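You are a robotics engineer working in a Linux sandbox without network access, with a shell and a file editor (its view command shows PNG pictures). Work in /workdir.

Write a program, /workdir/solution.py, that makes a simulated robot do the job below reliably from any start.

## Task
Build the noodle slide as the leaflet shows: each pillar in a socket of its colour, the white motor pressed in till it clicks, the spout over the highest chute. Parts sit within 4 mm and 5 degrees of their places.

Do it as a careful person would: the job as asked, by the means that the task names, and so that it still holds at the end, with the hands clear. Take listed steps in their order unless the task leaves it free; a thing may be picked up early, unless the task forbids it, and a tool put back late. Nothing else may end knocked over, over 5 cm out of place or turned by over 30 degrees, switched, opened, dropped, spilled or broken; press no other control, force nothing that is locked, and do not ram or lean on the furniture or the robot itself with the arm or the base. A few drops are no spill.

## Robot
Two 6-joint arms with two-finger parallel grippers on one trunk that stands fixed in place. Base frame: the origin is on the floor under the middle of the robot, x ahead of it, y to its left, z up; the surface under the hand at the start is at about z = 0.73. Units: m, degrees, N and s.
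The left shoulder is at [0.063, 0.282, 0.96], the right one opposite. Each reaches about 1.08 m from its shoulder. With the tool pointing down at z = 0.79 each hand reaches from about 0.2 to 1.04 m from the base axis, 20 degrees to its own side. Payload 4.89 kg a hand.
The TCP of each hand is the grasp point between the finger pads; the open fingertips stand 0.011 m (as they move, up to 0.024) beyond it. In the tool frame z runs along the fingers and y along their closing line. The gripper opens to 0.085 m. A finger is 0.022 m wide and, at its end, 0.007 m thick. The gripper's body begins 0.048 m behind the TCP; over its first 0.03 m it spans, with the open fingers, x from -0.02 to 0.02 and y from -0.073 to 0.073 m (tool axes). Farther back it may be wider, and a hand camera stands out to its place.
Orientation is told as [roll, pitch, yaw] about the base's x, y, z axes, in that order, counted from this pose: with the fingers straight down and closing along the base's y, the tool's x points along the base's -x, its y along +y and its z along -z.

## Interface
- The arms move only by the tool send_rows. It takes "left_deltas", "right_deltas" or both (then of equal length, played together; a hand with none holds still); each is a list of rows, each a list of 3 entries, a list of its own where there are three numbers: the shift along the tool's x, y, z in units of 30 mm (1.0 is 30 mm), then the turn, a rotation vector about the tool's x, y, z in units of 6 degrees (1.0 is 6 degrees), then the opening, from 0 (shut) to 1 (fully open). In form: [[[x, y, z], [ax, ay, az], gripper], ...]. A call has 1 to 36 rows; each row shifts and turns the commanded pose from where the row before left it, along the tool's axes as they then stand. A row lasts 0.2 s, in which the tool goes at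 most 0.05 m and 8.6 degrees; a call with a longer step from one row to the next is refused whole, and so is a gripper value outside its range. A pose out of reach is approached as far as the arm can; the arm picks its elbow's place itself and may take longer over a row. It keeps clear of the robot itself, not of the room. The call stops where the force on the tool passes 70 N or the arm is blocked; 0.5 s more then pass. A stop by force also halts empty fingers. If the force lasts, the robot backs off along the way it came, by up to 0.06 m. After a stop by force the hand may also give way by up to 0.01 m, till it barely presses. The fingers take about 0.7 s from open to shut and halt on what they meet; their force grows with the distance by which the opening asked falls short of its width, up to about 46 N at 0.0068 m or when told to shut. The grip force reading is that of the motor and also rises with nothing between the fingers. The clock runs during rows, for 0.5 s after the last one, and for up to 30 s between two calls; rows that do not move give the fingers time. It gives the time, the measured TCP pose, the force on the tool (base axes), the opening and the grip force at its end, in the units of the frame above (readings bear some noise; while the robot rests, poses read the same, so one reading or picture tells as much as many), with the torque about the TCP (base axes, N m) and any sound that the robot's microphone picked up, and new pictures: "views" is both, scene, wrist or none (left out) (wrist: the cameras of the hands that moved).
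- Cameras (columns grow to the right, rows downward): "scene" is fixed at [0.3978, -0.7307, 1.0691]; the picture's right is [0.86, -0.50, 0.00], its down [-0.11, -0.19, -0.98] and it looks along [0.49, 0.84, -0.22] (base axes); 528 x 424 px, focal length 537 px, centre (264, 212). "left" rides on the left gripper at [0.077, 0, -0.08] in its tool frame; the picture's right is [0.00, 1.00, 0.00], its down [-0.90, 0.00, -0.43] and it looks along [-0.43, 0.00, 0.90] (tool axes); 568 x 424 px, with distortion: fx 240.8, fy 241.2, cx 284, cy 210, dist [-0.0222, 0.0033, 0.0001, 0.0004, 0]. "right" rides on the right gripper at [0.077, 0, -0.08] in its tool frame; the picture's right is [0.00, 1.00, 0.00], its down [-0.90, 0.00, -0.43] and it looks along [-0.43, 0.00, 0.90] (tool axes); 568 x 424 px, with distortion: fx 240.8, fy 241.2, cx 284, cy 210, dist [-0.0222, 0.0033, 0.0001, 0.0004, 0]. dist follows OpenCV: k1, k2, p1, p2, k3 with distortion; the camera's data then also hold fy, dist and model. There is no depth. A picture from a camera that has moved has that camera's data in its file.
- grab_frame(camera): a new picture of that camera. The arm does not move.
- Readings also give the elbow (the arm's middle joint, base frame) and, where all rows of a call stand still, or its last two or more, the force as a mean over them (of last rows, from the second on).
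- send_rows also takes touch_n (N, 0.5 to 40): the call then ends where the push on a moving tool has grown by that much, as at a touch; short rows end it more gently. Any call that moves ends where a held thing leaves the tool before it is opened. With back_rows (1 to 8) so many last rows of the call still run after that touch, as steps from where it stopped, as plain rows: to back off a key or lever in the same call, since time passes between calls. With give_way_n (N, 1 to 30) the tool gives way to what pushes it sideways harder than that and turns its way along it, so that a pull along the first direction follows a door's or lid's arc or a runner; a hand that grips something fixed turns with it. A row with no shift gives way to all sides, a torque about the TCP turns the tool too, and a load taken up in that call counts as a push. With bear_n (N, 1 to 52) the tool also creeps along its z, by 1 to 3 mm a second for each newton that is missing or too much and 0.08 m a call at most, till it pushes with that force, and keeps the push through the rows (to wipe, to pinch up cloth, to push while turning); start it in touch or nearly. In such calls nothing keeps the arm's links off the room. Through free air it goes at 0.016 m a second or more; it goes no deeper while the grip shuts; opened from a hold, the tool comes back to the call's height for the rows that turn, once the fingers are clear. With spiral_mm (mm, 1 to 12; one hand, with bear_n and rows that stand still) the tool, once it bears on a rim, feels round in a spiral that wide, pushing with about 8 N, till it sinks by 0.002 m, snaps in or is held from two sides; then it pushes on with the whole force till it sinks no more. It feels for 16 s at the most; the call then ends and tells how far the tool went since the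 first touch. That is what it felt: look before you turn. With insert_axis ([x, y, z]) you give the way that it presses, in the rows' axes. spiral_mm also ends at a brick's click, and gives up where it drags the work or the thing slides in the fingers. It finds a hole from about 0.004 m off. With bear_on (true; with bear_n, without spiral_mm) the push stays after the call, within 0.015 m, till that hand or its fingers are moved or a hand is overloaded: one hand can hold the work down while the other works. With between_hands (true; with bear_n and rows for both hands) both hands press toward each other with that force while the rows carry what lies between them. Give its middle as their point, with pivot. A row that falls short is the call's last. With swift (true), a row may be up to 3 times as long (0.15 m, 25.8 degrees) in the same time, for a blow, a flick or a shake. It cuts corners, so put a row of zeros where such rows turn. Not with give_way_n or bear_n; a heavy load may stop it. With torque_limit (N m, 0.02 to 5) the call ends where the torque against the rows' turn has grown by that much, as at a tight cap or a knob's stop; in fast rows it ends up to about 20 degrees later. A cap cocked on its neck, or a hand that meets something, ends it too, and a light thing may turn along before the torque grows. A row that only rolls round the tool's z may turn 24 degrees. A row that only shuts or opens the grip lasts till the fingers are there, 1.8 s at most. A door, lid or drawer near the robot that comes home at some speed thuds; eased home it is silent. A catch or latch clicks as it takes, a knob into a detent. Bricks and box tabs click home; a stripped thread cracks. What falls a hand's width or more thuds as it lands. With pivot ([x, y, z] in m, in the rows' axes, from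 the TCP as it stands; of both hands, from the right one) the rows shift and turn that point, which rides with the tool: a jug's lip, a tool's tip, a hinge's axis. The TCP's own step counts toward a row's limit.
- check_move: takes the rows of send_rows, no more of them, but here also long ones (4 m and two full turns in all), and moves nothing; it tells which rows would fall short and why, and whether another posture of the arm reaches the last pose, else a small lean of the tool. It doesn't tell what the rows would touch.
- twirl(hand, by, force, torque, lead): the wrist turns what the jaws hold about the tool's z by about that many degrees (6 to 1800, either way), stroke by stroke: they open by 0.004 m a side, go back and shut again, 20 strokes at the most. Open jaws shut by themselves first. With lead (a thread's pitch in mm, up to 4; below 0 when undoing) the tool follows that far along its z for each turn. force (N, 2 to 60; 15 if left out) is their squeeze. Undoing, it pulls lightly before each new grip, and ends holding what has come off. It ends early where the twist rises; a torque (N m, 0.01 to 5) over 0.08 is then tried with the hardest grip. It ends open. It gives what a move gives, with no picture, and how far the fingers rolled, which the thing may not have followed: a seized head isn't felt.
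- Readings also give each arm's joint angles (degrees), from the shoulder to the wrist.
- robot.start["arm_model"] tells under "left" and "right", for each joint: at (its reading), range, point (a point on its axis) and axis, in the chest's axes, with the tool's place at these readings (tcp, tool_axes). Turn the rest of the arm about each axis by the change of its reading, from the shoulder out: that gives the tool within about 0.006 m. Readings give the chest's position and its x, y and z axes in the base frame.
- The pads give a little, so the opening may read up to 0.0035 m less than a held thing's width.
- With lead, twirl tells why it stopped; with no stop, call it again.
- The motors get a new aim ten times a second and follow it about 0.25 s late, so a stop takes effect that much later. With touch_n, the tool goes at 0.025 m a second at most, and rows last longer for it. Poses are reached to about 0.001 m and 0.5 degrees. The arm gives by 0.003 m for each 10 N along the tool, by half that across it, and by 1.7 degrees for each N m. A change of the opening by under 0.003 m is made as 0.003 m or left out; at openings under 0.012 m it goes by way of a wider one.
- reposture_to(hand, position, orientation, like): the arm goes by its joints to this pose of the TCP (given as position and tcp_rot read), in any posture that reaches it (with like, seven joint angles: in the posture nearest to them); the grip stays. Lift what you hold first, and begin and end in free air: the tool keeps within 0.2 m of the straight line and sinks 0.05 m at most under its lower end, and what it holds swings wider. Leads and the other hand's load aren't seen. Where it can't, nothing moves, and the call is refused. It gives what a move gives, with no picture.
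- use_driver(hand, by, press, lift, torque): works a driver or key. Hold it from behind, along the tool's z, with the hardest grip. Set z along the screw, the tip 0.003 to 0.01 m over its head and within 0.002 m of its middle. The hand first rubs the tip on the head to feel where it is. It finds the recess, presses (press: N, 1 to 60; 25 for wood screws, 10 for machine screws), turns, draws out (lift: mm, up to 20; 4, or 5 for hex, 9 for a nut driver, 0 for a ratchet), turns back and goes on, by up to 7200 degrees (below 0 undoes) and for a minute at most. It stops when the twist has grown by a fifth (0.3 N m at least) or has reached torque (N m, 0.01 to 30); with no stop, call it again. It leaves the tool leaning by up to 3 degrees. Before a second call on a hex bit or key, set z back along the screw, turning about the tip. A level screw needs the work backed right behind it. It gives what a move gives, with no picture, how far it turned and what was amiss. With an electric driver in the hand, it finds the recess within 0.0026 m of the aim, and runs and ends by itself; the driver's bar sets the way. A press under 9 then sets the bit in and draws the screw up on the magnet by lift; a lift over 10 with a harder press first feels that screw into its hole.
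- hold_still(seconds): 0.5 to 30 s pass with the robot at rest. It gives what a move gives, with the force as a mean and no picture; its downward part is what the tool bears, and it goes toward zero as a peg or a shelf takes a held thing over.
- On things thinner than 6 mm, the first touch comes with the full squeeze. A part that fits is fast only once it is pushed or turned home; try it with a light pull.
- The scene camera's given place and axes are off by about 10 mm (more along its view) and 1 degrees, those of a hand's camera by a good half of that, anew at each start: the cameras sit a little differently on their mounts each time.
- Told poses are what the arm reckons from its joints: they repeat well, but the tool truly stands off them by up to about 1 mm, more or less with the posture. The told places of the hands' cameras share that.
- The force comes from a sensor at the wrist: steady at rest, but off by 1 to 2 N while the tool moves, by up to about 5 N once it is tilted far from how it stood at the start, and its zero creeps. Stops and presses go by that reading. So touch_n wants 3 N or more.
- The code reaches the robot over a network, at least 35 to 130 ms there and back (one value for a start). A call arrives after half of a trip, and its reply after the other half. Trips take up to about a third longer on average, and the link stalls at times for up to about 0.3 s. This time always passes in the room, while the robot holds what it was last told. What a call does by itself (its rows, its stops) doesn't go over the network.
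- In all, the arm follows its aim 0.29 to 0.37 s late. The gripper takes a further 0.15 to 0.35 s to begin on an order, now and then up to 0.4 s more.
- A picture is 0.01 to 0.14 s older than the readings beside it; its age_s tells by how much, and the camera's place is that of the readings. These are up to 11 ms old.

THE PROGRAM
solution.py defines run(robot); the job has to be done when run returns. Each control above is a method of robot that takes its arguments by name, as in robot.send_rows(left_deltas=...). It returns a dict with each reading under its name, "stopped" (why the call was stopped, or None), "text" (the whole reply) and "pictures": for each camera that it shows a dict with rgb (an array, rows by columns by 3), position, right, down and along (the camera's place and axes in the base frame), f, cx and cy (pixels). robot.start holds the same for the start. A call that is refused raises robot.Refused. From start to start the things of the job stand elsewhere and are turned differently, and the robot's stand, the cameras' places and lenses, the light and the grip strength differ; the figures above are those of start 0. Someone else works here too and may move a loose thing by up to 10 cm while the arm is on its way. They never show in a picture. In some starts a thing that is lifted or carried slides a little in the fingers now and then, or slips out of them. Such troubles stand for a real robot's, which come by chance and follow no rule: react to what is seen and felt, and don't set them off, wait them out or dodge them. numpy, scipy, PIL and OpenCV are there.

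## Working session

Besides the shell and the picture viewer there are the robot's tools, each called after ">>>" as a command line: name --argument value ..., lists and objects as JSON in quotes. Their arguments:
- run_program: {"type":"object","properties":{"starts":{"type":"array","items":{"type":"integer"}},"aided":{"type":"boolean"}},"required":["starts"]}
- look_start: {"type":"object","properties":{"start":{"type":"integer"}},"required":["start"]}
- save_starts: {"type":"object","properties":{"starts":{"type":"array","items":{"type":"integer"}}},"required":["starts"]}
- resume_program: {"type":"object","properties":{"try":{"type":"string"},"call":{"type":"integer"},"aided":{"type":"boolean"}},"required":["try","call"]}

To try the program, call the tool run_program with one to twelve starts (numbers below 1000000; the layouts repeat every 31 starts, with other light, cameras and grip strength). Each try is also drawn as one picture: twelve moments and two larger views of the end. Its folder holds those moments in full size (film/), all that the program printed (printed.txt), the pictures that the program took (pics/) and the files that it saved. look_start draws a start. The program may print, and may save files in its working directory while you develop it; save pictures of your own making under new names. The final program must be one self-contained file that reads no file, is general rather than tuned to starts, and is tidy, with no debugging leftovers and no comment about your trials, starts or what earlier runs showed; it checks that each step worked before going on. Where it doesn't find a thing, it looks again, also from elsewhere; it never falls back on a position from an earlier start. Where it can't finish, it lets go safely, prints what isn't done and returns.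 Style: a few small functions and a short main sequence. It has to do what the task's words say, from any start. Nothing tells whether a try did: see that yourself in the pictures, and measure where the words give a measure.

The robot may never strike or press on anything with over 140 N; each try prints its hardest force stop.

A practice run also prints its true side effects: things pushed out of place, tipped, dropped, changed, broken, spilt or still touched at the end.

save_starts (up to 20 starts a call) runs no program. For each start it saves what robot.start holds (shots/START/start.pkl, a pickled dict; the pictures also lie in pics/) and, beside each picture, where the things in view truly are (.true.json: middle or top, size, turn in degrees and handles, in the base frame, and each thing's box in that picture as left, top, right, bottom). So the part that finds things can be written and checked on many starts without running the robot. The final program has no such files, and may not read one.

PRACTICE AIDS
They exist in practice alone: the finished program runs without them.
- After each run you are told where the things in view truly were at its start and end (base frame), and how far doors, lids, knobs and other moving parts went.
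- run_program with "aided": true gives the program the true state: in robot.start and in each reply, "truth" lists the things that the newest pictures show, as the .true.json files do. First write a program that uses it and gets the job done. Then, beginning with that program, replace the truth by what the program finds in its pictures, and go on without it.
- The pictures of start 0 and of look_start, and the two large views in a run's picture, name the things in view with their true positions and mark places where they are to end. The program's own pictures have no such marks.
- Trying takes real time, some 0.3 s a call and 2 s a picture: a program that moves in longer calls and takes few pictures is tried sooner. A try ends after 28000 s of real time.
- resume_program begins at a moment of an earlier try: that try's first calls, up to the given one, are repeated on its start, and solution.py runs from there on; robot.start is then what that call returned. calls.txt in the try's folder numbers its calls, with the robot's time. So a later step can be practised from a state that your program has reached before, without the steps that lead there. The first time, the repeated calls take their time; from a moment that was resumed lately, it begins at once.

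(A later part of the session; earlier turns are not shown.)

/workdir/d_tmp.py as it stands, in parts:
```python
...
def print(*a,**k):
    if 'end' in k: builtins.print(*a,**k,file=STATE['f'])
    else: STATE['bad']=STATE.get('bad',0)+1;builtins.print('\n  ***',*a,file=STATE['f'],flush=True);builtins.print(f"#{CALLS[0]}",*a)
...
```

>>> run_program --starts '[301,304,307,310,313,316,319,322,325,328]'

```text
start 301: the program ran to its end; ended at 1214 s after 511 calls; force stops 0; side effects: none; picture: runs/032_start301/film.png
truly, at the start (base frame, m): noodle slide tub middle [0.701, 0.143, 0.748], turned -91.0 degrees; blue-banded pillar middle [0.729, -0.08, 0.83], turned -88.0 degrees; blue-banded pillar middle [0.734, -0.26, 0.83], turned -88.0 degrees; bamboo chute middle [0.59, 0.43, 0.768], turned -83.0 degrees; white-banded pillar middle [0.653, -0.082, 0.807], turned -88.0 degrees; white-banded pillar middle [0.732, -0.2, 0.807], turned -88.0 degrees; bamboo chute middle [0.659, 0.439, 0.768], turned -83.0 degrees; yellow-banded pillar middle [0.578, -0.144, 0.783], turned -88.0 degrees; yellow-banded pillar middle [0.582, -0.264, 0.783], turned -88.0 degrees; bamboo chute middle [0.728, 0.448, 0.768], turned -83.0 degrees; red-banded pillar middle [0.918, -0.132, 0.755], turned -106.0 degrees; red-banded pillar middle [0.58, -0.204, 0.76], turned -88.0 degrees; bamboo chute middle [0.798, 0.457, 0.768], turned -83.0 degrees; riser pipe middle [0.654, -0.142, 0.798], turned -88.0 degrees; riser pipe middle [0.658, -0.262, 0.798], turned -88.0 degrees; noodle basket middle [0.506, 0.441, 0.75], turned 13.0 degrees
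truly, at the end (base frame, m): noodle slide tub middle [0.701, 0.143, 0.748], turned -91.0 degrees; blue-banded pillar middle [0.787, 0.141, 0.837], turned -74.0 degrees; blue-banded pillar middle [0.785, 0.071, 0.837], turned -133.0 degrees; bamboo chute middle [0.786, 0.125, 0.95], turned -91.0 degrees; white-banded pillar middle [0.729, 0.027, 0.814], turned -60.0 degrees; white-banded pillar middle [0.659, 0.029, 0.814], turned 45.0 degrees; bamboo chute middle [0.712, 0.027, 0.903], turned 178.0 degrees; yellow-banded pillar middle [0.615, 0.084, 0.79], turned -75.0 degrees; yellow-banded pillar middle [0.617, 0.154, 0.79], turned 0.0 degrees; bamboo chute middle [0.616, 0.101, 0.856], turned 89.0 degrees; red-banded pillar middle [0.672, 0.198, 0.767], turned -152.0 degrees; red-banded pillar middle [0.743, 0.197, 0.767], turned -43.0 degrees; bamboo chute middle [0.689, 0.198, 0.809], turned -1.0 degrees; riser pipe middle [0.789, 0.259, 0.931], turned -105.0 degrees; riser pipe middle [0.789, 0.259, 0.831], turned -95.0 degrees; noodle basket middle [0.795, 0.196, 0.762], turned 26.0 degrees

start 304: the program ran to its end; ended at 1109 s after 491 calls; force stops 0; side effects: none; picture: runs/032_start304/film.png
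truly, at the start (base frame, m): noodle slide tub middle [0.675, 0.02, 0.748], turned 103.0 degrees; blue-banded pillar middle [0.824, -0.215, 0.83], turned -90.0 degrees; blue-banded pillar middle [0.824, -0.395, 0.83], turned -90.0 degrees; bamboo chute middle [0.658, 0.373, 0.768], turned -102.0 degrees; white-banded pillar middle [0.748, -0.215, 0.807], turned -90.0 degrees; white-banded pillar middle [0.824, -0.335, 0.807], turned -90.0 degrees; bamboo chute middle [0.726, 0.358, 0.768], turned -102.0 degrees; yellow-banded pillar middle [0.672, -0.275, 0.783], turned -90.0 degrees; yellow-banded pillar middle [0.672, -0.395, 0.783], turned -90.0 degrees; bamboo chute middle [0.795, 0.344, 0.768], turned -102.0 degrees; red-banded pillar middle [0.648, -0.486, 0.755], turned 24.0 degrees; red-banded pillar middle [0.586, -0.504, 0.755], turned -142.0 degrees; bamboo chute middle [0.863, 0.329, 0.768], turned -102.0 degrees; riser pipe middle [0.748, -0.275, 0.798], turned -90.0 degrees; riser pipe middle [0.748, -0.395, 0.798], turned -90.0 degrees; noodle basket middle [0.555, 0.297, 0.75], turned -36.0 degrees
truly, at the end (base frame, m): noodle slide tub middle [0.675, 0.02, 0.748], turned 103.0 degrees; blue-banded pillar middle [0.592, 0.0, 0.837], turned -77.0 degrees; blue-banded pillar middle [0.576, 0.068, 0.837], turned 28.0 degrees; bamboo chute middle [0.588, 0.017, 0.95], turned 103.0 degrees; white-banded pillar middle [0.619, 0.125, 0.814], turned -107.0 degrees; white-banded pillar middle [0.687, 0.142, 0.814], turned -121.0 degrees; bamboo chute middle [0.635, 0.129, 0.903], turned 13.0 degrees; yellow-banded pillar middle [0.76, 0.03, 0.79], turned -122.0 degrees; yellow-banded pillar middle [0.743, 0.098, 0.79], turned -32.0 degrees; bamboo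 chute middle [0.747, 0.082, 0.856], turned -76.0 degrees; red-banded pillar middle [0.717, -0.026, 0.767], turned 53.0 degrees; red-banded pillar middle [0.648, -0.043, 0.767], turned -96.0 degrees; bamboo chute middle [0.7, -0.03, 0.809], turned -167.0 degrees; riser pipe middle [0.62, -0.114, 0.931], turned -47.0 degrees; riser pipe middle [0.62, -0.114, 0.831], turned -17.0 degrees; noodle basket middle [0.597, -0.055, 0.762], turned -37.0 degrees

start 307: the program ran to its end; ended at 1146 s after 498 calls; force stops 0; side effects: none; picture: runs/032_start307/film.png
truly, at the start (base frame, m): noodle slide tub middle [0.788, 0.159, 0.748], turned -87.0 degrees; blue-banded pillar middle [0.928, -0.05, 0.83], turned -87.0 degrees; blue-banded pillar middle [0.938, -0.23, 0.83], turned -87.0 degrees; bamboo chute middle [0.773, 0.473, 0.768], turned -91.0 degrees; white-banded pillar middle [0.853, -0.054, 0.807], turned -87.0 degrees; white-banded pillar middle [0.935, -0.17, 0.807], turned -87.0 degrees; bamboo chute middle [0.843, 0.471, 0.768], turned -91.0 degrees; yellow-banded pillar middle [0.78, -0.118, 0.783], turned -87.0 degrees; yellow-banded pillar middle [0.786, -0.238, 0.783], turned -87.0 degrees; bamboo chute middle [0.913, 0.47, 0.768], turned -91.0 degrees; red-banded pillar middle [1.0, 0.087, 0.755], turned -43.0 degrees; red-banded pillar middle [0.642, -0.076, 0.755], turned -148.0 degrees; bamboo chute middle [0.983, 0.468, 0.768], turned -91.0 degrees; riser pipe middle [0.856, -0.114, 0.798], turned -87.0 degrees; riser pipe middle [0.862, -0.234, 0.798], turned -87.0 degrees; noodle basket middle [0.664, 0.436, 0.75], turned 104.0 degrees
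truly, at the end (base frame, m): noodle slide tub middle [0.788, 0.159, 0.748], turned -87.0 degrees; blue-banded pillar middle [0.877, 0.095, 0.837], turned -143.0 degrees; blue-banded pillar middle [0.873, 0.164, 0.837], turned -84.0 degrees; bamboo chute middle [0.874, 0.147, 0.95], turned -86.0 degrees; white-banded pillar middle [0.825, 0.046, 0.814], turned -84.0 degrees; white-banded pillar middle [0.755, 0.042, 0.814], turned 53.0 degrees; bamboo chute middle [0.808, 0.046, 0.903], turned -177.0 degrees; yellow-banded pillar middle [0.706, 0.094, 0.79], turned -69.0 degrees; yellow-banded pillar middle [0.703, 0.164, 0.79], turned 6.0 degrees; bamboo chute middle [0.706, 0.111, 0.856], turned 93.0 degrees; red-banded pillar middle [0.754, 0.212, 0.767], turned -39.0 degrees; red-banded pillar middle [0.824, 0.217, 0.767], turned -145.0 degrees; bamboo chute middle [0.771, 0.214, 0.809], turned 3.0 degrees; riser pipe middle [0.866, 0.282, 0.931], turned -114.0 degrees; riser pipe middle [0.866, 0.282, 0.831], turned -99.0 degrees; noodle basket middle [0.878, 0.22, 0.762], turned 122.0 degrees

start 310: the program ran to its end; ended at 1123 s after 501 calls; force stops 0; side effects: none; picture: runs/032_start310/film.png
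truly, at the start (base frame, m): noodle slide tub middle [0.783, 0.184, 0.748], turned 6.0 degrees; blue-banded pillar middle [0.874, -0.065, 0.83], turned -90.0 degrees; blue-banded pillar middle [0.874, -0.245, 0.83], turned -90.0 degrees; bamboo chute middle [0.72, 0.461, 0.768], turned -91.0 degrees; white-banded pillar middle [0.798, -0.065, 0.807], turned -90.0 degrees; white-banded pillar middle [0.874, -0.185, 0.807], turned -90.0 degrees; bamboo chute middle [0.79, 0.46, 0.768], turned -91.0 degrees; yellow-banded pillar middle [0.722, -0.125, 0.783], turned -90.0 degrees; yellow-banded pillar middle [0.722, -0.245, 0.783], turned -90.0 degrees; bamboo chute middle [0.86, 0.459, 0.768], turned -91.0 degrees; red-banded pillar middle [0.99, -0.203, 0.755], turned 65.0 degrees; red-banded pillar middle [0.98, -0.268, 0.755], turned 67.0 degrees; bamboo chute middle [0.93, 0.459, 0.768], turned -91.0 degrees; riser pipe middle [0.798, -0.125, 0.798], turned -90.0 degrees; riser pipe middle [0.798, -0.245, 0.798], turned -90.0 degrees; noodle basket middle [0.638, 0.556, 0.75], turned 35.0 degrees
truly, at the end (base frame, m): noodle slide tub middle [0.783, 0.184, 0.748], turned 6.0 degrees; blue-banded pillar middle [0.774, 0.268, 0.837], turned -54.0 degrees; blue-banded pillar middle [0.843, 0.275, 0.837], turned -54.0 degrees; bamboo chute middle [0.79, 0.269, 0.95], turned 7.0 degrees; white-banded pillar middle [0.894, 0.225, 0.814], turned -84.0 degrees; white-banded pillar middle [0.901, 0.156, 0.814], turned -174.0 degrees; bamboo chute middle [0.896, 0.209, 0.903], turned -84.0 degrees; yellow-banded pillar middle [0.781, 0.098, 0.79], turned 37.0 degrees; yellow-banded pillar middle [0.851, 0.105, 0.79], turned -69.0 degrees; bamboo chute middle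 [0.834, 0.103, 0.856], turned -174.0 degrees; red-banded pillar middle [0.731, 0.148, 0.767], turned 56.0 degrees; red-banded pillar middle [0.724, 0.218, 0.767], turned 117.0 degrees; bamboo chute middle [0.729, 0.165, 0.809], turned 96.0 degrees; riser pipe middle [0.657, 0.256, 0.831], turned -54.0 degrees; riser pipe middle [0.657, 0.256, 0.931], turned -54.0 degrees; noodle basket middle [0.719, 0.269, 0.762], turned -50.0 degrees

start 313: the program ran to its end; ended at 1106 s after 496 calls; force stops 0; side effects: none; picture: runs/032_start313/film.png
truly, at the start (base frame, m): noodle slide tub middle [0.67, -0.039, 0.748], turned -93.0 degrees; blue-banded pillar middle [0.824, -0.265, 0.83], turned -90.0 degrees; blue-banded pillar middle [0.824, -0.445, 0.83], turned -90.0 degrees; bamboo chute middle [0.678, 0.297, 0.768], turned -88.0 degrees; white-banded pillar middle [0.748, -0.265, 0.807], turned -90.0 degrees; white-banded pillar middle [0.824, -0.385, 0.807], turned -90.0 degrees; bamboo chute middle [0.748, 0.299, 0.768], turned -88.0 degrees; yellow-banded pillar middle [0.672, -0.325, 0.783], turned -90.0 degrees; yellow-banded pillar middle [0.672, -0.445, 0.783], turned -90.0 degrees; bamboo chute middle [0.818, 0.301, 0.768], turned -88.0 degrees; red-banded pillar middle [0.876, -0.044, 0.755], turned -19.0 degrees; red-banded pillar middle [0.964, -0.44, 0.755], turned 128.0 degrees; bamboo chute middle [0.888, 0.303, 0.768], turned -88.0 degrees; riser pipe middle [0.748, -0.325, 0.798], turned -90.0 degrees; riser pipe middle [0.748, -0.445, 0.798], turned -90.0 degrees; noodle basket middle [0.551, 0.182, 0.75], turned 128.0 degrees
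truly, at the end (base frame, m): noodle slide tub middle [0.67, -0.039, 0.748], turned -93.0 degrees; blue-banded pillar middle [0.755, -0.043, 0.837], turned -108.0 degrees; blue-banded pillar middle [0.752, -0.113, 0.837], turned 27.0 degrees; bamboo chute middle [0.755, -0.059, 0.95], turned -93.0 degrees; white-banded pillar middle [0.695, -0.156, 0.814], turned -78.0 degrees; white-banded pillar middle [0.624, -0.152, 0.814], turned -48.0 degrees; bamboo chute middle [0.678, -0.155, 0.903], turned 177.0 degrees; yellow-banded pillar middle [0.582, -0.095, 0.79], turned -63.0 degrees; yellow-banded pillar middle [0.586, -0.025, 0.79], turned 12.0 degrees; bamboo chute middle [0.583, -0.078, 0.856], turned 87.0 degrees; red-banded pillar middle [0.713, 0.014, 0.767], turned -21.0 degrees; red-banded pillar middle [0.643, 0.017, 0.767], turned -175.0 degrees; bamboo chute middle [0.66, 0.017, 0.809], turned -2.0 degrees; riser pipe middle [0.761, 0.075, 0.931], turned 12.0 degrees; riser pipe middle [0.761, 0.075, 0.831], turned -125.0 degrees; noodle basket middle [0.767, 0.011, 0.762], turned 110.0 degrees

start 316: the program ran to its end; ended at 1124 s after 495 calls; force stops 0; side effects: none; picture: runs/032_start316/film.png
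truly, at the start (base frame, m): noodle slide tub middle [0.676, 0.037, 0.748], turned -95.0 degrees; blue-banded pillar middle [0.76, -0.195, 0.83], turned -84.0 degrees; blue-banded pillar middle [0.778, -0.374, 0.83], turned -84.0 degrees; bamboo chute middle [0.609, 0.344, 0.768], turned -78.0 degrees; white-banded pillar middle [0.684, -0.202, 0.807], turned -84.0 degrees; white-banded pillar middle [0.772, -0.314, 0.807], turned -84.0 degrees; bamboo chute middle [0.677, 0.359, 0.768], turned -78.0 degrees; yellow-banded pillar middle [0.615, -0.27, 0.783], turned -84.0 degrees; yellow-banded pillar middle [0.627, -0.389, 0.783], turned -84.0 degrees; bamboo chute middle [0.746, 0.373, 0.768], turned -78.0 degrees; red-banded pillar middle [0.47, 0.058, 0.755], turned 11.0 degrees; red-banded pillar middle [0.474, -0.353, 0.755], turned -172.0 degrees; bamboo chute middle [0.814, 0.388, 0.768], turned -78.0 degrees; riser pipe middle [0.691, -0.262, 0.798], turned -84.0 degrees; riser pipe middle [0.703, -0.382, 0.798], turned -84.0 degrees; noodle basket middle [0.518, 0.268, 0.75], turned -100.0 degrees
truly, at the end (base frame, m): noodle slide tub middle [0.676, 0.037, 0.748], turned -95.0 degrees; blue-banded pillar middle [0.76, 0.03, 0.837], turned -13.0 degrees; blue-banded pillar middle [0.755, -0.04, 0.837], turned 2.0 degrees; bamboo chute middle [0.76, 0.015, 0.95], turned -95.0 degrees; white-banded pillar middle [0.696, -0.08, 0.814], turned -44.0 degrees; white-banded pillar middle [0.627, -0.074, 0.814], turned 31.0 degrees; bamboo chute middle [0.68, -0.079, 0.903], turned 175.0 degrees; yellow-banded pillar middle [0.586, -0.016, 0.79], turned -58.0 degrees; yellow-banded pillar middle [0.592, 0.054, 0.79], turned 16.0 degrees; bamboo chute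 middle [0.587, 0.001, 0.856], turned 85.0 degrees; red-banded pillar middle [0.72, 0.089, 0.767], turned 23.0 degrees; red-banded pillar middle [0.65, 0.095, 0.767], turned -132.0 degrees; bamboo chute middle [0.667, 0.093, 0.809], turned -5.0 degrees; riser pipe middle [0.77, 0.148, 0.931], turned -103.0 degrees; riser pipe middle [0.77, 0.148, 0.831], turned -104.0 degrees; noodle basket middle [0.773, 0.085, 0.762], turned -120.0 degrees

start 319: the program ran to its end; ended at 1061 s after 491 calls; force stops 0; side effects: none; picture: runs/032_start319/film.png
truly, at the start (base frame, m): noodle slide tub middle [0.755, 0.065, 0.748], turned -179.0 degrees; blue-banded pillar middle [0.81, -0.125, 0.83], turned -88.0 degrees; blue-banded pillar middle [0.816, -0.304, 0.83], turned -88.0 degrees; bamboo chute middle [0.646, 0.442, 0.768], turned -85.0 degrees; white-banded pillar middle [0.734, -0.127, 0.807], turned -88.0 degrees; white-banded pillar middle [0.814, -0.245, 0.807], turned -88.0 degrees; bamboo chute middle [0.716, 0.449, 0.768], turned -85.0 degrees; yellow-banded pillar middle [0.66, -0.189, 0.783], turned -88.0 degrees; yellow-banded pillar middle [0.664, -0.309, 0.783], turned -88.0 degrees; bamboo chute middle [0.786, 0.455, 0.768], turned -85.0 degrees; red-banded pillar middle [0.538, 0.024, 0.755], turned -64.0 degrees; red-banded pillar middle [0.925, -0.291, 0.755], turned 12.0 degrees; bamboo chute middle [0.782, 0.278, 0.761], turned -10.0 degrees; riser pipe middle [0.736, -0.187, 0.798], turned -88.0 degrees; riser pipe middle [0.74, -0.307, 0.798], turned -88.0 degrees; noodle basket middle [0.559, 0.356, 0.75], turned -114.0 degrees
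truly, at the end (base frame, m): noodle slide tub middle [0.755, 0.065, 0.748], turned -179.0 degrees; blue-banded pillar middle [0.757, -0.02, 0.837], turned -116.0 degrees; blue-banded pillar middle [0.687, -0.022, 0.837], turned -72.0 degrees; bamboo chute middle [0.74, -0.021, 0.95], turned -179.0 degrees; white-banded pillar middle [0.64, 0.032, 0.814], turned -103.0 degrees; white-banded pillar middle [0.639, 0.102, 0.814], turned -42.0 degrees; bamboo chute middle [0.641, 0.049, 0.903], turned 91.0 degrees; yellow-banded pillar middle [0.693, 0.148, 0.79], turned -72.0 degrees; yellow-banded pillar middle [0.763, 0.15, 0.79], turned -42.0 degrees; bamboo chute middle [0.709, 0.149, 0.856], turned 2.0 degrees; red-banded pillar middle [0.811, 0.026, 0.767], turned -27.0 degrees; red-banded pillar middle [0.809, 0.096, 0.767], turned 2.0 degrees; bamboo chute middle [0.809, 0.08, 0.809], turned -89.0 degrees; riser pipe middle [0.875, -0.017, 0.931], turned -102.0 degrees; riser pipe middle [0.875, -0.017, 0.831], turned 19.0 degrees; noodle basket middle [0.812, -0.027, 0.762], turned 173.0 degrees

start 322: the program ran to its end; ended at 1321 s after 576 calls; force stops 0; side effects: none; picture: runs/032_start322/film.png
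truly, at the start (base frame, m): noodle slide tub middle [0.833, 0.133, 0.748], turned -86.0 degrees; blue-banded pillar middle [0.924, -0.115, 0.83], turned -90.0 degrees; blue-banded pillar middle [0.924, -0.295, 0.83], turned -90.0 degrees; bamboo chute middle [0.758, 0.452, 0.768], turned -95.0 degrees; white-banded pillar middle [0.848, -0.115, 0.807], turned -90.0 degrees; white-banded pillar middle [0.924, -0.235, 0.807], turned -90.0 degrees; bamboo chute middle [0.827, 0.445, 0.768], turned -95.0 degrees; yellow-banded pillar middle [0.772, -0.175, 0.783], turned -90.0 degrees; yellow-banded pillar middle [0.772, -0.295, 0.783], turned -90.0 degrees; bamboo chute middle [0.897, 0.439, 0.768], turned -95.0 degrees; red-banded pillar middle [0.993, -0.242, 0.755], turned -117.0 degrees; red-banded pillar middle [0.626, -0.215, 0.755], turned 136.0 degrees; bamboo chute middle [0.967, 0.433, 0.768], turned -95.0 degrees; riser pipe middle [0.848, -0.175, 0.798], turned -90.0 degrees; riser pipe middle [0.848, -0.295, 0.798], turned -90.0 degrees; noodle basket middle [0.62, 0.196, 0.75], turned -131.0 degrees
truly, at the end (base frame, m): noodle slide tub middle [0.833, 0.133, 0.748], turned -86.0 degrees; blue-banded pillar middle [0.923, 0.069, 0.837], turned -131.0 degrees; blue-banded pillar middle [0.917, 0.139, 0.837], turned -85.0 degrees; bamboo chute middle [0.919, 0.123, 0.95], turned -86.0 degrees; white-banded pillar middle [0.801, 0.015, 0.814], turned -131.0 degrees; white-banded pillar middle [0.871, 0.02, 0.814], turned -116.0 degrees; bamboo chute middle [0.854, 0.019, 0.903], turned -176.0 degrees; yellow-banded pillar middle [0.752, 0.066, 0.79], turned -11.0 degrees; yellow-banded pillar middle [0.747, 0.136, 0.79], turned -27.0 degrees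; bamboo chute middle [0.752, 0.083, 0.856], turned 94.0 degrees; red-banded pillar middle [0.869, 0.19, 0.767], turned -82.0 degrees; red-banded pillar middle [0.799, 0.185, 0.767], turned 171.0 degrees; bamboo chute middle [0.816, 0.187, 0.809], turned 4.0 degrees; riser pipe middle [0.909, 0.257, 0.831], turned -86.0 degrees; riser pipe middle [0.908, 0.257, 0.931], turned -101.0 degrees; noodle basket middle [0.922, 0.196, 0.762], turned -81.0 degrees

start 325: the program ran to its end; ended at 1113 s after 492 calls; force stops 0; side effects: none; picture: runs/032_start325/film.png
truly, at the start (base frame, m): noodle slide tub middle [0.67, 0.11, 0.748], turned -90.0 degrees; blue-banded pillar middle [0.774, -0.115, 0.83], turned -90.0 degrees; blue-banded pillar middle [0.774, -0.295, 0.83], turned -90.0 degrees; bamboo chute middle [0.611, 0.438, 0.768], turned -85.0 degrees; white-banded pillar middle [0.698, -0.115, 0.807], turned -90.0 degrees; white-banded pillar middle [0.774, -0.235, 0.807], turned -90.0 degrees; bamboo chute middle [0.681, 0.444, 0.768], turned -85.0 degrees; yellow-banded pillar middle [0.622, -0.175, 0.783], turned -90.0 degrees; yellow-banded pillar middle [0.622, -0.295, 0.783], turned -90.0 degrees; bamboo chute middle [0.751, 0.45, 0.768], turned -85.0 degrees; red-banded pillar middle [0.881, 0.08, 0.755], turned 22.0 degrees; red-banded pillar middle [0.877, -0.226, 0.755], turned 103.0 degrees; bamboo chute middle [0.821, 0.456, 0.768], turned -85.0 degrees; riser pipe middle [0.698, -0.175, 0.798], turned -90.0 degrees; riser pipe middle [0.698, -0.295, 0.798], turned -90.0 degrees; noodle basket middle [0.52, 0.323, 0.75], turned -126.0 degrees
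truly, at the end (base frame, m): noodle slide tub middle [0.67, 0.11, 0.748], turned -90.0 degrees; blue-banded pillar middle [0.755, 0.04, 0.837], turned -150.0 degrees; blue-banded pillar middle [0.755, 0.11, 0.837], turned -45.0 degrees; bamboo chute middle [0.755, 0.094, 0.95], turned -90.0 degrees; white-banded pillar middle [0.7, -0.005, 0.814], turned -75.0 degrees; white-banded pillar middle [0.63, -0.005, 0.814], turned -45.0 degrees; bamboo chute middle [0.683, -0.005, 0.903], turned -180.0 degrees; yellow-banded pillar middle [0.585, 0.05, 0.79], turned -76.0 degrees; yellow-banded pillar middle [0.585, 0.12, 0.79], turned 0.0 degrees; bamboo chute middle [0.585, 0.067, 0.856], turned 90.0 degrees; red-banded pillar middle [0.64, 0.165, 0.767], turned 22.0 degrees; red-banded pillar middle [0.71, 0.165, 0.767], turned 58.0 degrees; bamboo chute middle [0.657, 0.165, 0.809], turned 0.0 degrees; riser pipe middle [0.755, 0.228, 0.831], turned -103.0 degrees; riser pipe middle [0.755, 0.228, 0.931], turned -105.0 degrees; noodle basket middle [0.763, 0.165, 0.762], turned -81.0 degrees

start 328: the program ran to its end; ended at 1554 s after 586 calls; force stops 0; side effects: none; picture: runs/032_start328/film.png
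truly, at the start (base frame, m): noodle slide tub middle [0.67, 0.16, 0.748], turned -90.0 degrees; blue-banded pillar middle [0.82, -0.121, 0.83], turned -102.0 degrees; blue-banded pillar middle [0.781, -0.297, 0.83], turned -102.0 degrees; bamboo chute middle [0.622, 0.464, 0.768], turned -93.0 degrees; white-banded pillar middle [0.745, -0.105, 0.807], turned -102.0 degrees; white-banded pillar middle [0.794, -0.238, 0.807], turned -102.0 degrees; bamboo chute middle [0.691, 0.46, 0.768], turned -93.0 degrees; yellow-banded pillar middle [0.658, -0.147, 0.783], turned -102.0 degrees; yellow-banded pillar middle [0.632, -0.264, 0.783], turned -102.0 degrees; bamboo chute middle [0.761, 0.456, 0.768], turned -93.0 degrees; red-banded pillar middle [0.886, -0.109, 0.755], turned 107.0 degrees; red-banded pillar middle [0.636, -0.027, 0.755], turned 176.0 degrees; bamboo chute middle [0.831, 0.452, 0.768], turned -93.0 degrees; riser pipe middle [0.733, -0.163, 0.798], turned -102.0 degrees; riser pipe middle [0.707, -0.281, 0.798], turned -102.0 degrees; noodle basket middle [0.516, 0.393, 0.75], turned 73.0 degrees
truly, at the end (base frame, m): noodle slide tub middle [0.67, 0.16, 0.748], turned -90.0 degrees; blue-banded pillar middle [0.755, 0.16, 0.837], turned 7.0 degrees; blue-banded pillar middle [0.755, 0.09, 0.837], turned -133.0 degrees; bamboo chute middle [0.755, 0.143, 0.95], turned -90.0 degrees; white-banded pillar middle [0.7, 0.045, 0.814], turned -93.0 degrees; white-banded pillar middle [0.63, 0.045, 0.814], turned -33.0 degrees; bamboo chute middle [0.683, 0.045, 0.903], turned 180.0 degrees; yellow-banded pillar middle [0.585, 0.17, 0.79], turned -27.0 degrees; yellow-banded pillar middle [0.585, 0.1, 0.79], turned -73.0 degrees; bamboo chute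 middle [0.585, 0.117, 0.856], turned 90.0 degrees; bamboo chute middle [0.656, 0.214, 0.809], turned 1.0 degrees; riser pipe middle [0.755, 0.278, 0.831], turned -117.0 degrees; riser pipe middle [0.755, 0.278, 0.931], turned -117.0 degrees; noodle basket middle [0.764, 0.215, 0.762], turned 88.0 degrees; water spout middle [0.051, 0.178, 0.075], turned 143.0 degrees; black-banded pillar middle [0.807, -0.18, 0.854], turned -102.0 degrees
blue pillar: the left hand did not arrive: stopped in row 25 (left hand): the held thing left the tool; the commanded pose is now the measured one
spout: the right hand did not arrive: stopped in row 6 (right hand): the held thing left the tool; the commanded pose is now the measured one
spout: it is not where it was
Stopped, as the spout could not be placed. Not built in: spout, black pillar, dish.
```

```bash
cd /workdir && cmp solution.py keep_032_clean.py && echo same; cat t71.py; ls runs/032_start301; ls runs/032_start301/pics | tail -8; ls runs/032_start301/film | tail -4; cat runs/032_start301/pics/$(ls runs/032_start301/pics | grep json | tail -1); tail -5 runs/032_start301/calls.txt; wc -c runs/032_*/printed.txt
```

```text
same
"""dish / spout against their nominal places on the tub, from the last look round"""
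from rp import *
import os
for d in sorted(glob.glob('runs/024_*')):
    R=Run(os.path.basename(d));ns=sorted(R.log)[-6:];s=R.site
    V=[R.view(n) for n in ns];t=s.kit['dish'][0]
    if t.carrier is not s.tub: continue
    settle(s.tub,V,s.solids(s.tub),BASE_DOUBT);out=[]
    for k,at in (('dish',(30,0,250)),('black',(30,0,12)),('spout',(-118,85,262))):
        t=s.kit[k][0];nom=s.tub.pose@frame(at);stored=(t.pose-nom)[:3,3]*1e3;t.pose=nom
        m=settle(t,V,s.solids(t),(4,4,4,2,2,2));out.append(f"{k} stored {length(stored):.1f} fit {(t.centre-carried(nom,t.middle)[0])*1e3} tilt {angle(t.pose[:3,2],UP):.1f} m{m:.2f}")
    print(d[9:],*out,sep=' | ')
calls.txt
film
film.png
pics
printed.txt
solution.py
551_right.json
551_right.png
555_left.json
555_left.png
557_left.json
557_left.png
560_left.json
560_left.png
08_669s.png
09_931s.png
10_1088s.png
11_1214s.png
{"position": [0.7293, 0.2177, 1.0826], "right": [-0.7395, -0.6203, 0.2615], "down": [-0.6321, 0.7735, 0.0471], "along": [-0.2315, -0.1305, -0.9641], "f": 240.8, "cx": 284.0, "cy": 210.0, "fy": 241.2, "dist": [-0.0222, 0.0033, 0.0001, 0.0004, 0], "model": "radial", "age_s": 0.045}507 1200.3 s grab_frame
508 1207.0 s send_rows
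509 1207.2 s grab_frame
510 1208.8 s send_rows
511 1213.5 s send_rows
  0 runs/032_start301/printed.txt
  0 runs/032_start304/printed.txt
  0 runs/032_start307/printed.txt
  0 runs/032_start310/printed.txt
  0 runs/032_start313/printed.txt
  0 runs/032_start316/printed.txt
  0 runs/032_start319/printed.txt
  0 runs/032_start322/printed.txt
  0 runs/032_start325/printed.txt
403 runs/032_start328/printed.txt
403 total
```

```bash
cd /workdir && cmp solution.py keep_032_clean.py && echo same; ls runs | tail -15; ls runs/032_start301 runs/032_start301/film; ls runs/032_start301/pics | tail -14; cat t71.py; cat ld.py
```

```text
same
031_start230
031_start232
031_start235
031_start238
031_start241
032_start301
032_start304
032_start307
032_start310
032_start313
032_start316
032_start319
032_start322
032_start325
032_start328
runs/032_start301:
calls.txt
film
film.png
pics
printed.txt
solution.py

runs/032_start301/film:
00_0s.png
01_47s.png
02_87s.png
03_166s.png
04_214s.png
05_305s.png
06_385s.png
07_541s.png
08_669s.png
09_931s.png
10_1088s.png
11_1214s.png
544_right.json
544_right.png
547_right.json
547_right.png
549_right.json
549_right.png
551_right.json
551_right.png
555_left.json
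555_left.png
557_left.json
557_left.png
560_left.json
560_left.png
"""dish / spout against their nominal places on the tub, from the last look round"""
from rp import *
import os
for d in sorted(glob.glob('runs/024_*')):
    R=Run(os.path.basename(d));ns=sorted(R.log)[-6:];s=R.site
    V=[R.view(n) for n in ns];t=s.kit['dish'][0]
    if t.carrier is not s.tub: continue
    settle(s.tub,V,s.solids(s.tub),BASE_DOUBT);out=[]
    for k,at in (('dish',(30,0,250)),('black',(30,0,12)),('spout',(-118,85,262))):
        t=s.kit[k][0];nom=s.tub.pose@frame(at);stored=(t.pose-nom)[:3,3]*1e3;t.pose=nom
        m=settle(t,V,s.solids(t),(4,4,4,2,2,2));out.append(f"{k} stored {length(stored):.1f} fit {(t.centre-carried(nom,t.middle)[0])*1e3} tilt {angle(t.pose[:3,2],UP):.1f} m{m:.2f}")
    print(d[9:],*out,sep=' | ')
import glob,pickle,json,numpy as np,cv2
def survey(k):
    f=sorted(glob.glob(f'/workdir/runs/*_start{k}/survey.pkl'))[-1];return pickle.load(open(f,'rb'))
def have(): return sorted({int(f.split('_start')[1].split('/')[0]) for f in glob.glob('/workdir/runs/*_start*/survey.pkl')})
def sheet(ims,cols,name='/workdir/v/a.png',scale=1):
    ims=[cv2.resize(i[...,::-1],None,fx=scale,fy=scale,interpolation=cv2.INTER_AREA if scale<1 else cv2.INTER_CUBIC) for i in ims]
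    while len(ims)%cols: ims.append(ims[0]*0)
    cv2.imwrite(name,np.vstack([np.hstack(ims[i:i+cols]) for i in range(0,len(ims),cols)]))
```

```bash
cd /workdir && cat rp.py; cat runs/032_start301/pics/560_left.json; tail -5 runs/032_start301/calls.txt; python - <<'E'
import cv2,glob,numpy as np
for k in (301,304):
    print(cv2.imread(f'runs/032_start{k}/film.png').shape, cv2.imread(glob.glob(f'runs/032_start{k}/film/11_*')[0]).shape)
E
```

```text
"""replay: site state and view at a picture of a logged run"""
from core import *
import pickle,json,glob,sys,time
from ld import sheet
from t10 import overlay
np.set_printoptions(precision=2,suppress=True,linewidth=190)
class Rob:
    class Refused(Exception): pass
class Run:
    def __init__(s,name):
        s.dir=glob.glob(f'/workdir/runs/{name}')[0];D=pickle.load(open(s.dir+'/log.pkl','rb'));s.log={e['n']:e for e in D['log']};s.start=D['start'];s.marks=D['marks']
        s.files=sorted(glob.glob(s.dir+'/pics/*.png'),key=lambda f:int(f.split('/')[-1].split('_')[0]));r=Rob();r.start=s.start;s.site=Site(r)
    def restore(s,e):
        site=s.site;site.area=Solid(*e['area']) if isinstance(e['area'],tuple) else None
        for h,d in zip(site.hands,e['hands']): h.__dict__.update({k:v for k,v in d.items()});h.tints=list(d['tints']);h.held=None
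        for t,(loc,c) in zip(site.things,e['things']):
            t.local=loc;t.carrier=None if c is None else site.tub if c=='tub' else site.hands[c=='left']
            if c in('left','right'): t.carrier.held=t
    def view(s,n):
        e=s.log[n];s.restore(e);f=s.files[sorted(s.log).index(n)-len(s.log)][:-4];assert f.endswith(e['side'])
        p=json.load(open(f+'.json'));p['rgb']=cv2.imread(f+'.png')[...,::-1].copy()
        s.hand=s.site.hands[e['side']=='left'];s.part=None if e['part'] is None else s.site.things[e['part']]
        return View(p,s.hand)
def zoom(v,point,half,n=300,marks=()):
    c=v.project(point)[0];k=n/2/half;A=np.array([[k,0,n/2-k*c[0]],[0,k,n/2-k*c[1]]])
    im=cv2.warpAffine(np.clip(v.rgb*(105./np.median(v.rgb[v.open>0])),0,255).astype(np.uint8),A,(n,n),flags=cv2.INTER_CUBIC)
    for P,col in marks:
        for q in v.project(P)[0]*k+A[:,2]: cv2.circle(im,(int(q[0]*8),int(q[1]*8)),8,col,-1,cv2.LINE_AA,3)
    return im
def pts(v,t,site): return carried(t.pose,v.edges(t,site.solids())[0])
{"position": [0.7293, 0.2177, 1.0826], "right": [-0.7395, -0.6203, 0.2615], "down": [-0.6321, 0.7735, 0.0471], "along": [-0.2315, -0.1305, -0.9641], "f": 240.8, "cx": 284.0, "cy": 210.0, "fy": 241.2, "dist": [-0.0222, 0.0033, 0.0001, 0.0004, 0], "model": "radial", "age_s": 0.045}507 1200.3 s grab_frame
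508 1207.0 s send_rows
509 1207.2 s grab_frame
510 1208.8 s send_rows
511 1213.5 s send_rows
(1000, 1280, 3) (400, 640, 3)
(1000, 1280, 3) (400, 640, 3)
```

View /workdir/runs/032_start301/film.png

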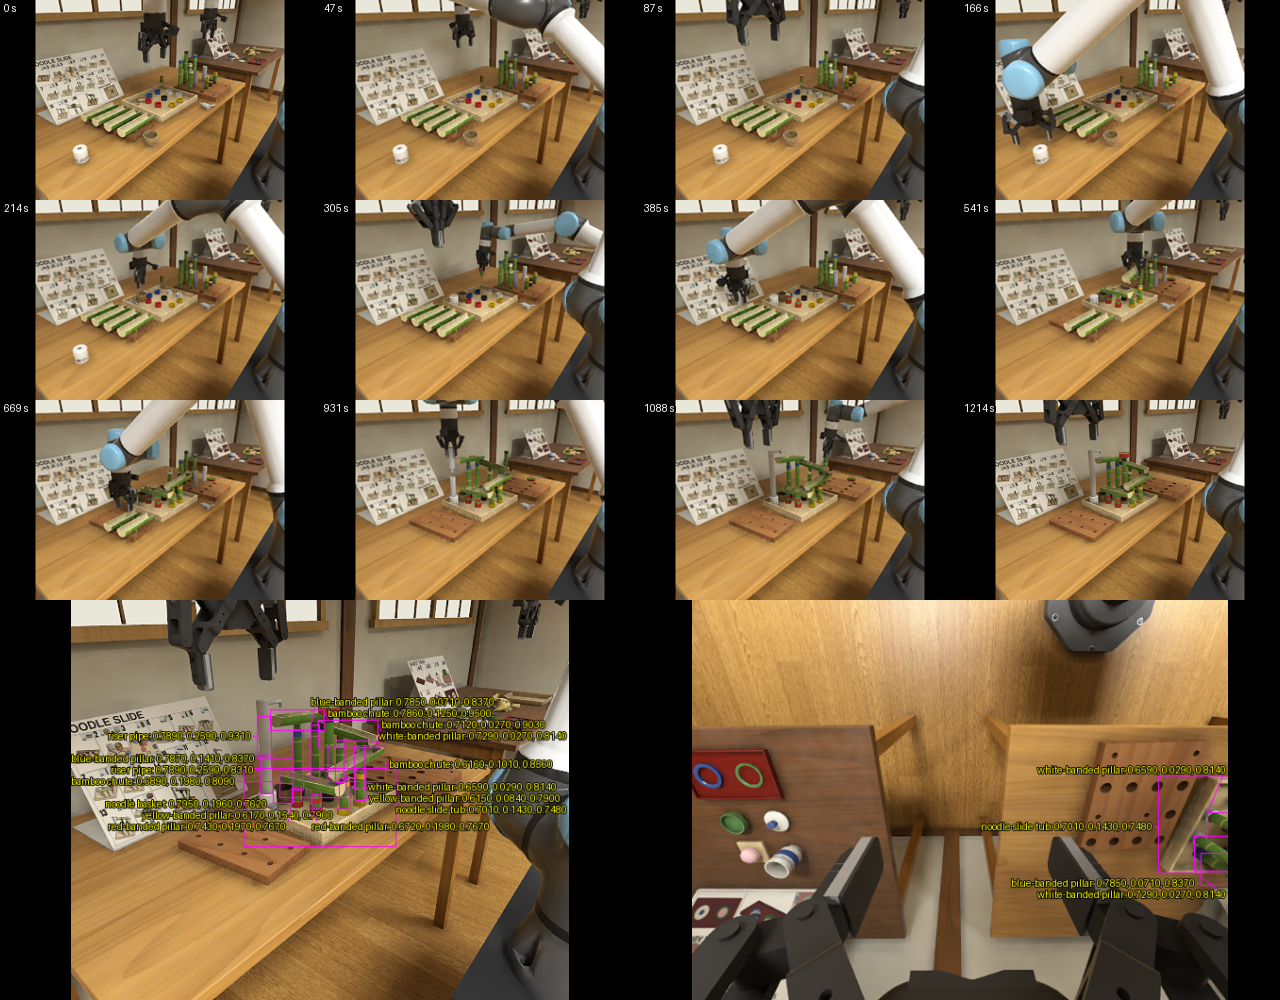

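```bash
cd /workdir && cat > t90.py <<'E'
import cv2,glob,numpy as np
K=(301,304,307,310,313,316,319,322,325)
def last(k,n=6):
    return sorted(glob.glob(f'runs/032_start{k}/pics/*.png'),key=lambda f:int(f.split('/')[-1].split('_')[0]))[-n:]
for g in range(3):
    rows=[]
    for k in K[3*g:3*g+3]:
        ims=[cv2.imread(f) for f in last(k)]
        ims=[i[:330,90:478] for i in ims]
        ims=[cv2.resize(i,(320,272),interpolation=cv2.INTER_AREA) for i in ims]
        r=np.hstack(ims);cv2.putText(r,str(k),(5,20),0,.7,(0,255,255),2);rows.append(r)
    cv2.imwrite(f'v/end{g}.png',np.vstack(rows))
E
python t90.py; grep -n "^class \|^def " core.py | head -120
```

```text
19:class Trouble(Exception):
25:def frame(at=(0, 0, 0), turn=(0, 0, 0)):
35:def spins(count):
39:def carried(pose, points):
43:def shifted(pose, by):
49:def turn_between(a, b):
54:def length(v):
58:def unit(v):
62:def angle(a, b):
69:def box(low, high, colour, pose=np.eye(4), role="body"):
74:def rod(radius, bottom, top, colour, pose=np.eye(4), role="body", bore=0):
79:def disc(radius, height, colour, pose=np.eye(4)):
83:def posed(pose, solids):
87:def corners(solid):
97:def distance(points, solids, up_to=0.12):
117:def clearance(centres, radii, solids, up_to=0.04):
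127:def cast(origin, rays, solids):
147:def beads(start, end, radius, spacing=None):
167:def fingertip(opening):
173:def hand_hull(opening):
190:class Arm:
269:class Thing:
329:class Part(Thing):
363:def grips_about(anchor, width, tilts, insets, spins_=(0,), fee=0):
370:def grips_by_ends(top, insets):
375:def grips_on_rod(top, width):
385:def skin(solid):
393:def stroke(pose, start, end):
399:def creases(solid):
410:def swatches(shape, middle, size):
425:def lying(height, tilt=90, spin=0):
429:def tumbles(tilts, spins_=(0,), first=np.eye(4)):
433:def make_tub():
444:def make_leaflet():
452:def make_rack(name, low, high, holes, bare_to):
461:def make_pillar(colour):
470:def make_riser():
476:def make_motor():
484:def make_basket():
492:def trough(radius, start, end, colour, role, bore=0):
497:def make_chute():
512:def make_spout():
530:def make_dish():
538:def make_kit():
560:class View:
667:def common_shift(normals, change, reach):
676:def levers(pose, points, pull):
682:def robust_step(slopes, misses, trust, doubt, moved, scale):
695:def fit(thing, views, others, doubt, reaches=(5, 3, 2, 2), pivot=np.eye(4), hand=None):
729:def solids_of(things, *but):
733:def agreement(thing, views, others):
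751:class ColourMap:
805:def merit(thing, views, others):
812:def in_sight(thing, views, others):
818:def settle(thing, views, others, doubt, reaches=(6, 4, 2, 2)):
826:def belied(thing, views, others, doubt, least):
831:def scan(thing, views, others, poses, shifts, count=1):
844:def nudge(thing, views, others):
851:def facing(views, thing, others, count=6):
862:def distinct(thing, poses, others, count):
874:def clash(thing, others):
882:def spun(thing, pose, views, others):
888:def refine(thing, views, others, guess, doubt, handicap):
896:def search(things, views, others, fallen=False, least=FOUND):
913:def find_rack(rack, feet, views, others):
937:def backed(tools, by):
941:def room(arm, joints, hull, solids, up_to=0.04):
948:def guarded_hull(opening):
955:def tool_costs(arm, tools, width, slack, rise, solids):
974:def grip_costs(arm, part, poses, grips, slack, solids):
983:def leg(arm, start, end):
990:def stepping_stones(arm, ends, dice):
1006:def route(arm, start, goal, hull, solids, dice, risk=None):
1047:def viewpoints(point, away):
1054:def view_costs(hand, cameras, points, blinds, earlier):
1073:class Hand:
1176:class Site:
1387:class Seat:
1415:def stations(site, part, seat):
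1432:def options(site, part, pose, grips, slack, solids=None):
1439:def spare_grips(site, part, slack, solids=None):
1446:def plan(site, part, seat, slack, direct=True, odd=False):
1475:def next_move(site, part, seat):
1488:def parking(site, part):
1498:def clearing(site, part, seat):
1516:def choose(site, part, seat):
1523:def leaflet_steps(site):
1547:def sight(site, part, views):
1558:def take(site, move):
1583:def lift(site, hand, height):
1592:def check_grip(site, hand):
1598:def check_hold(site, hand, view, trust=0.06):
1615:def check_bases(site, seat, views):
1628:def line_up(site, hand, seat, side_views):
1645:def insert(site, hand, seat):
1670:def check_seated(site, hand, part, seat):
1692:def put(site, move):
1704:def build_in(site, part, seat):
1712:def look_over(site, steps):
1726:def held_as_planned(move):
1731:def account_for(site, part):
1743:def bring(site, part, seat):
1769:def press_home(site, motor):
1794:def stand_down(site):
1808:def unbuilt(site, steps):
1812:def build(site, steps):
1823:def run(robot):
```

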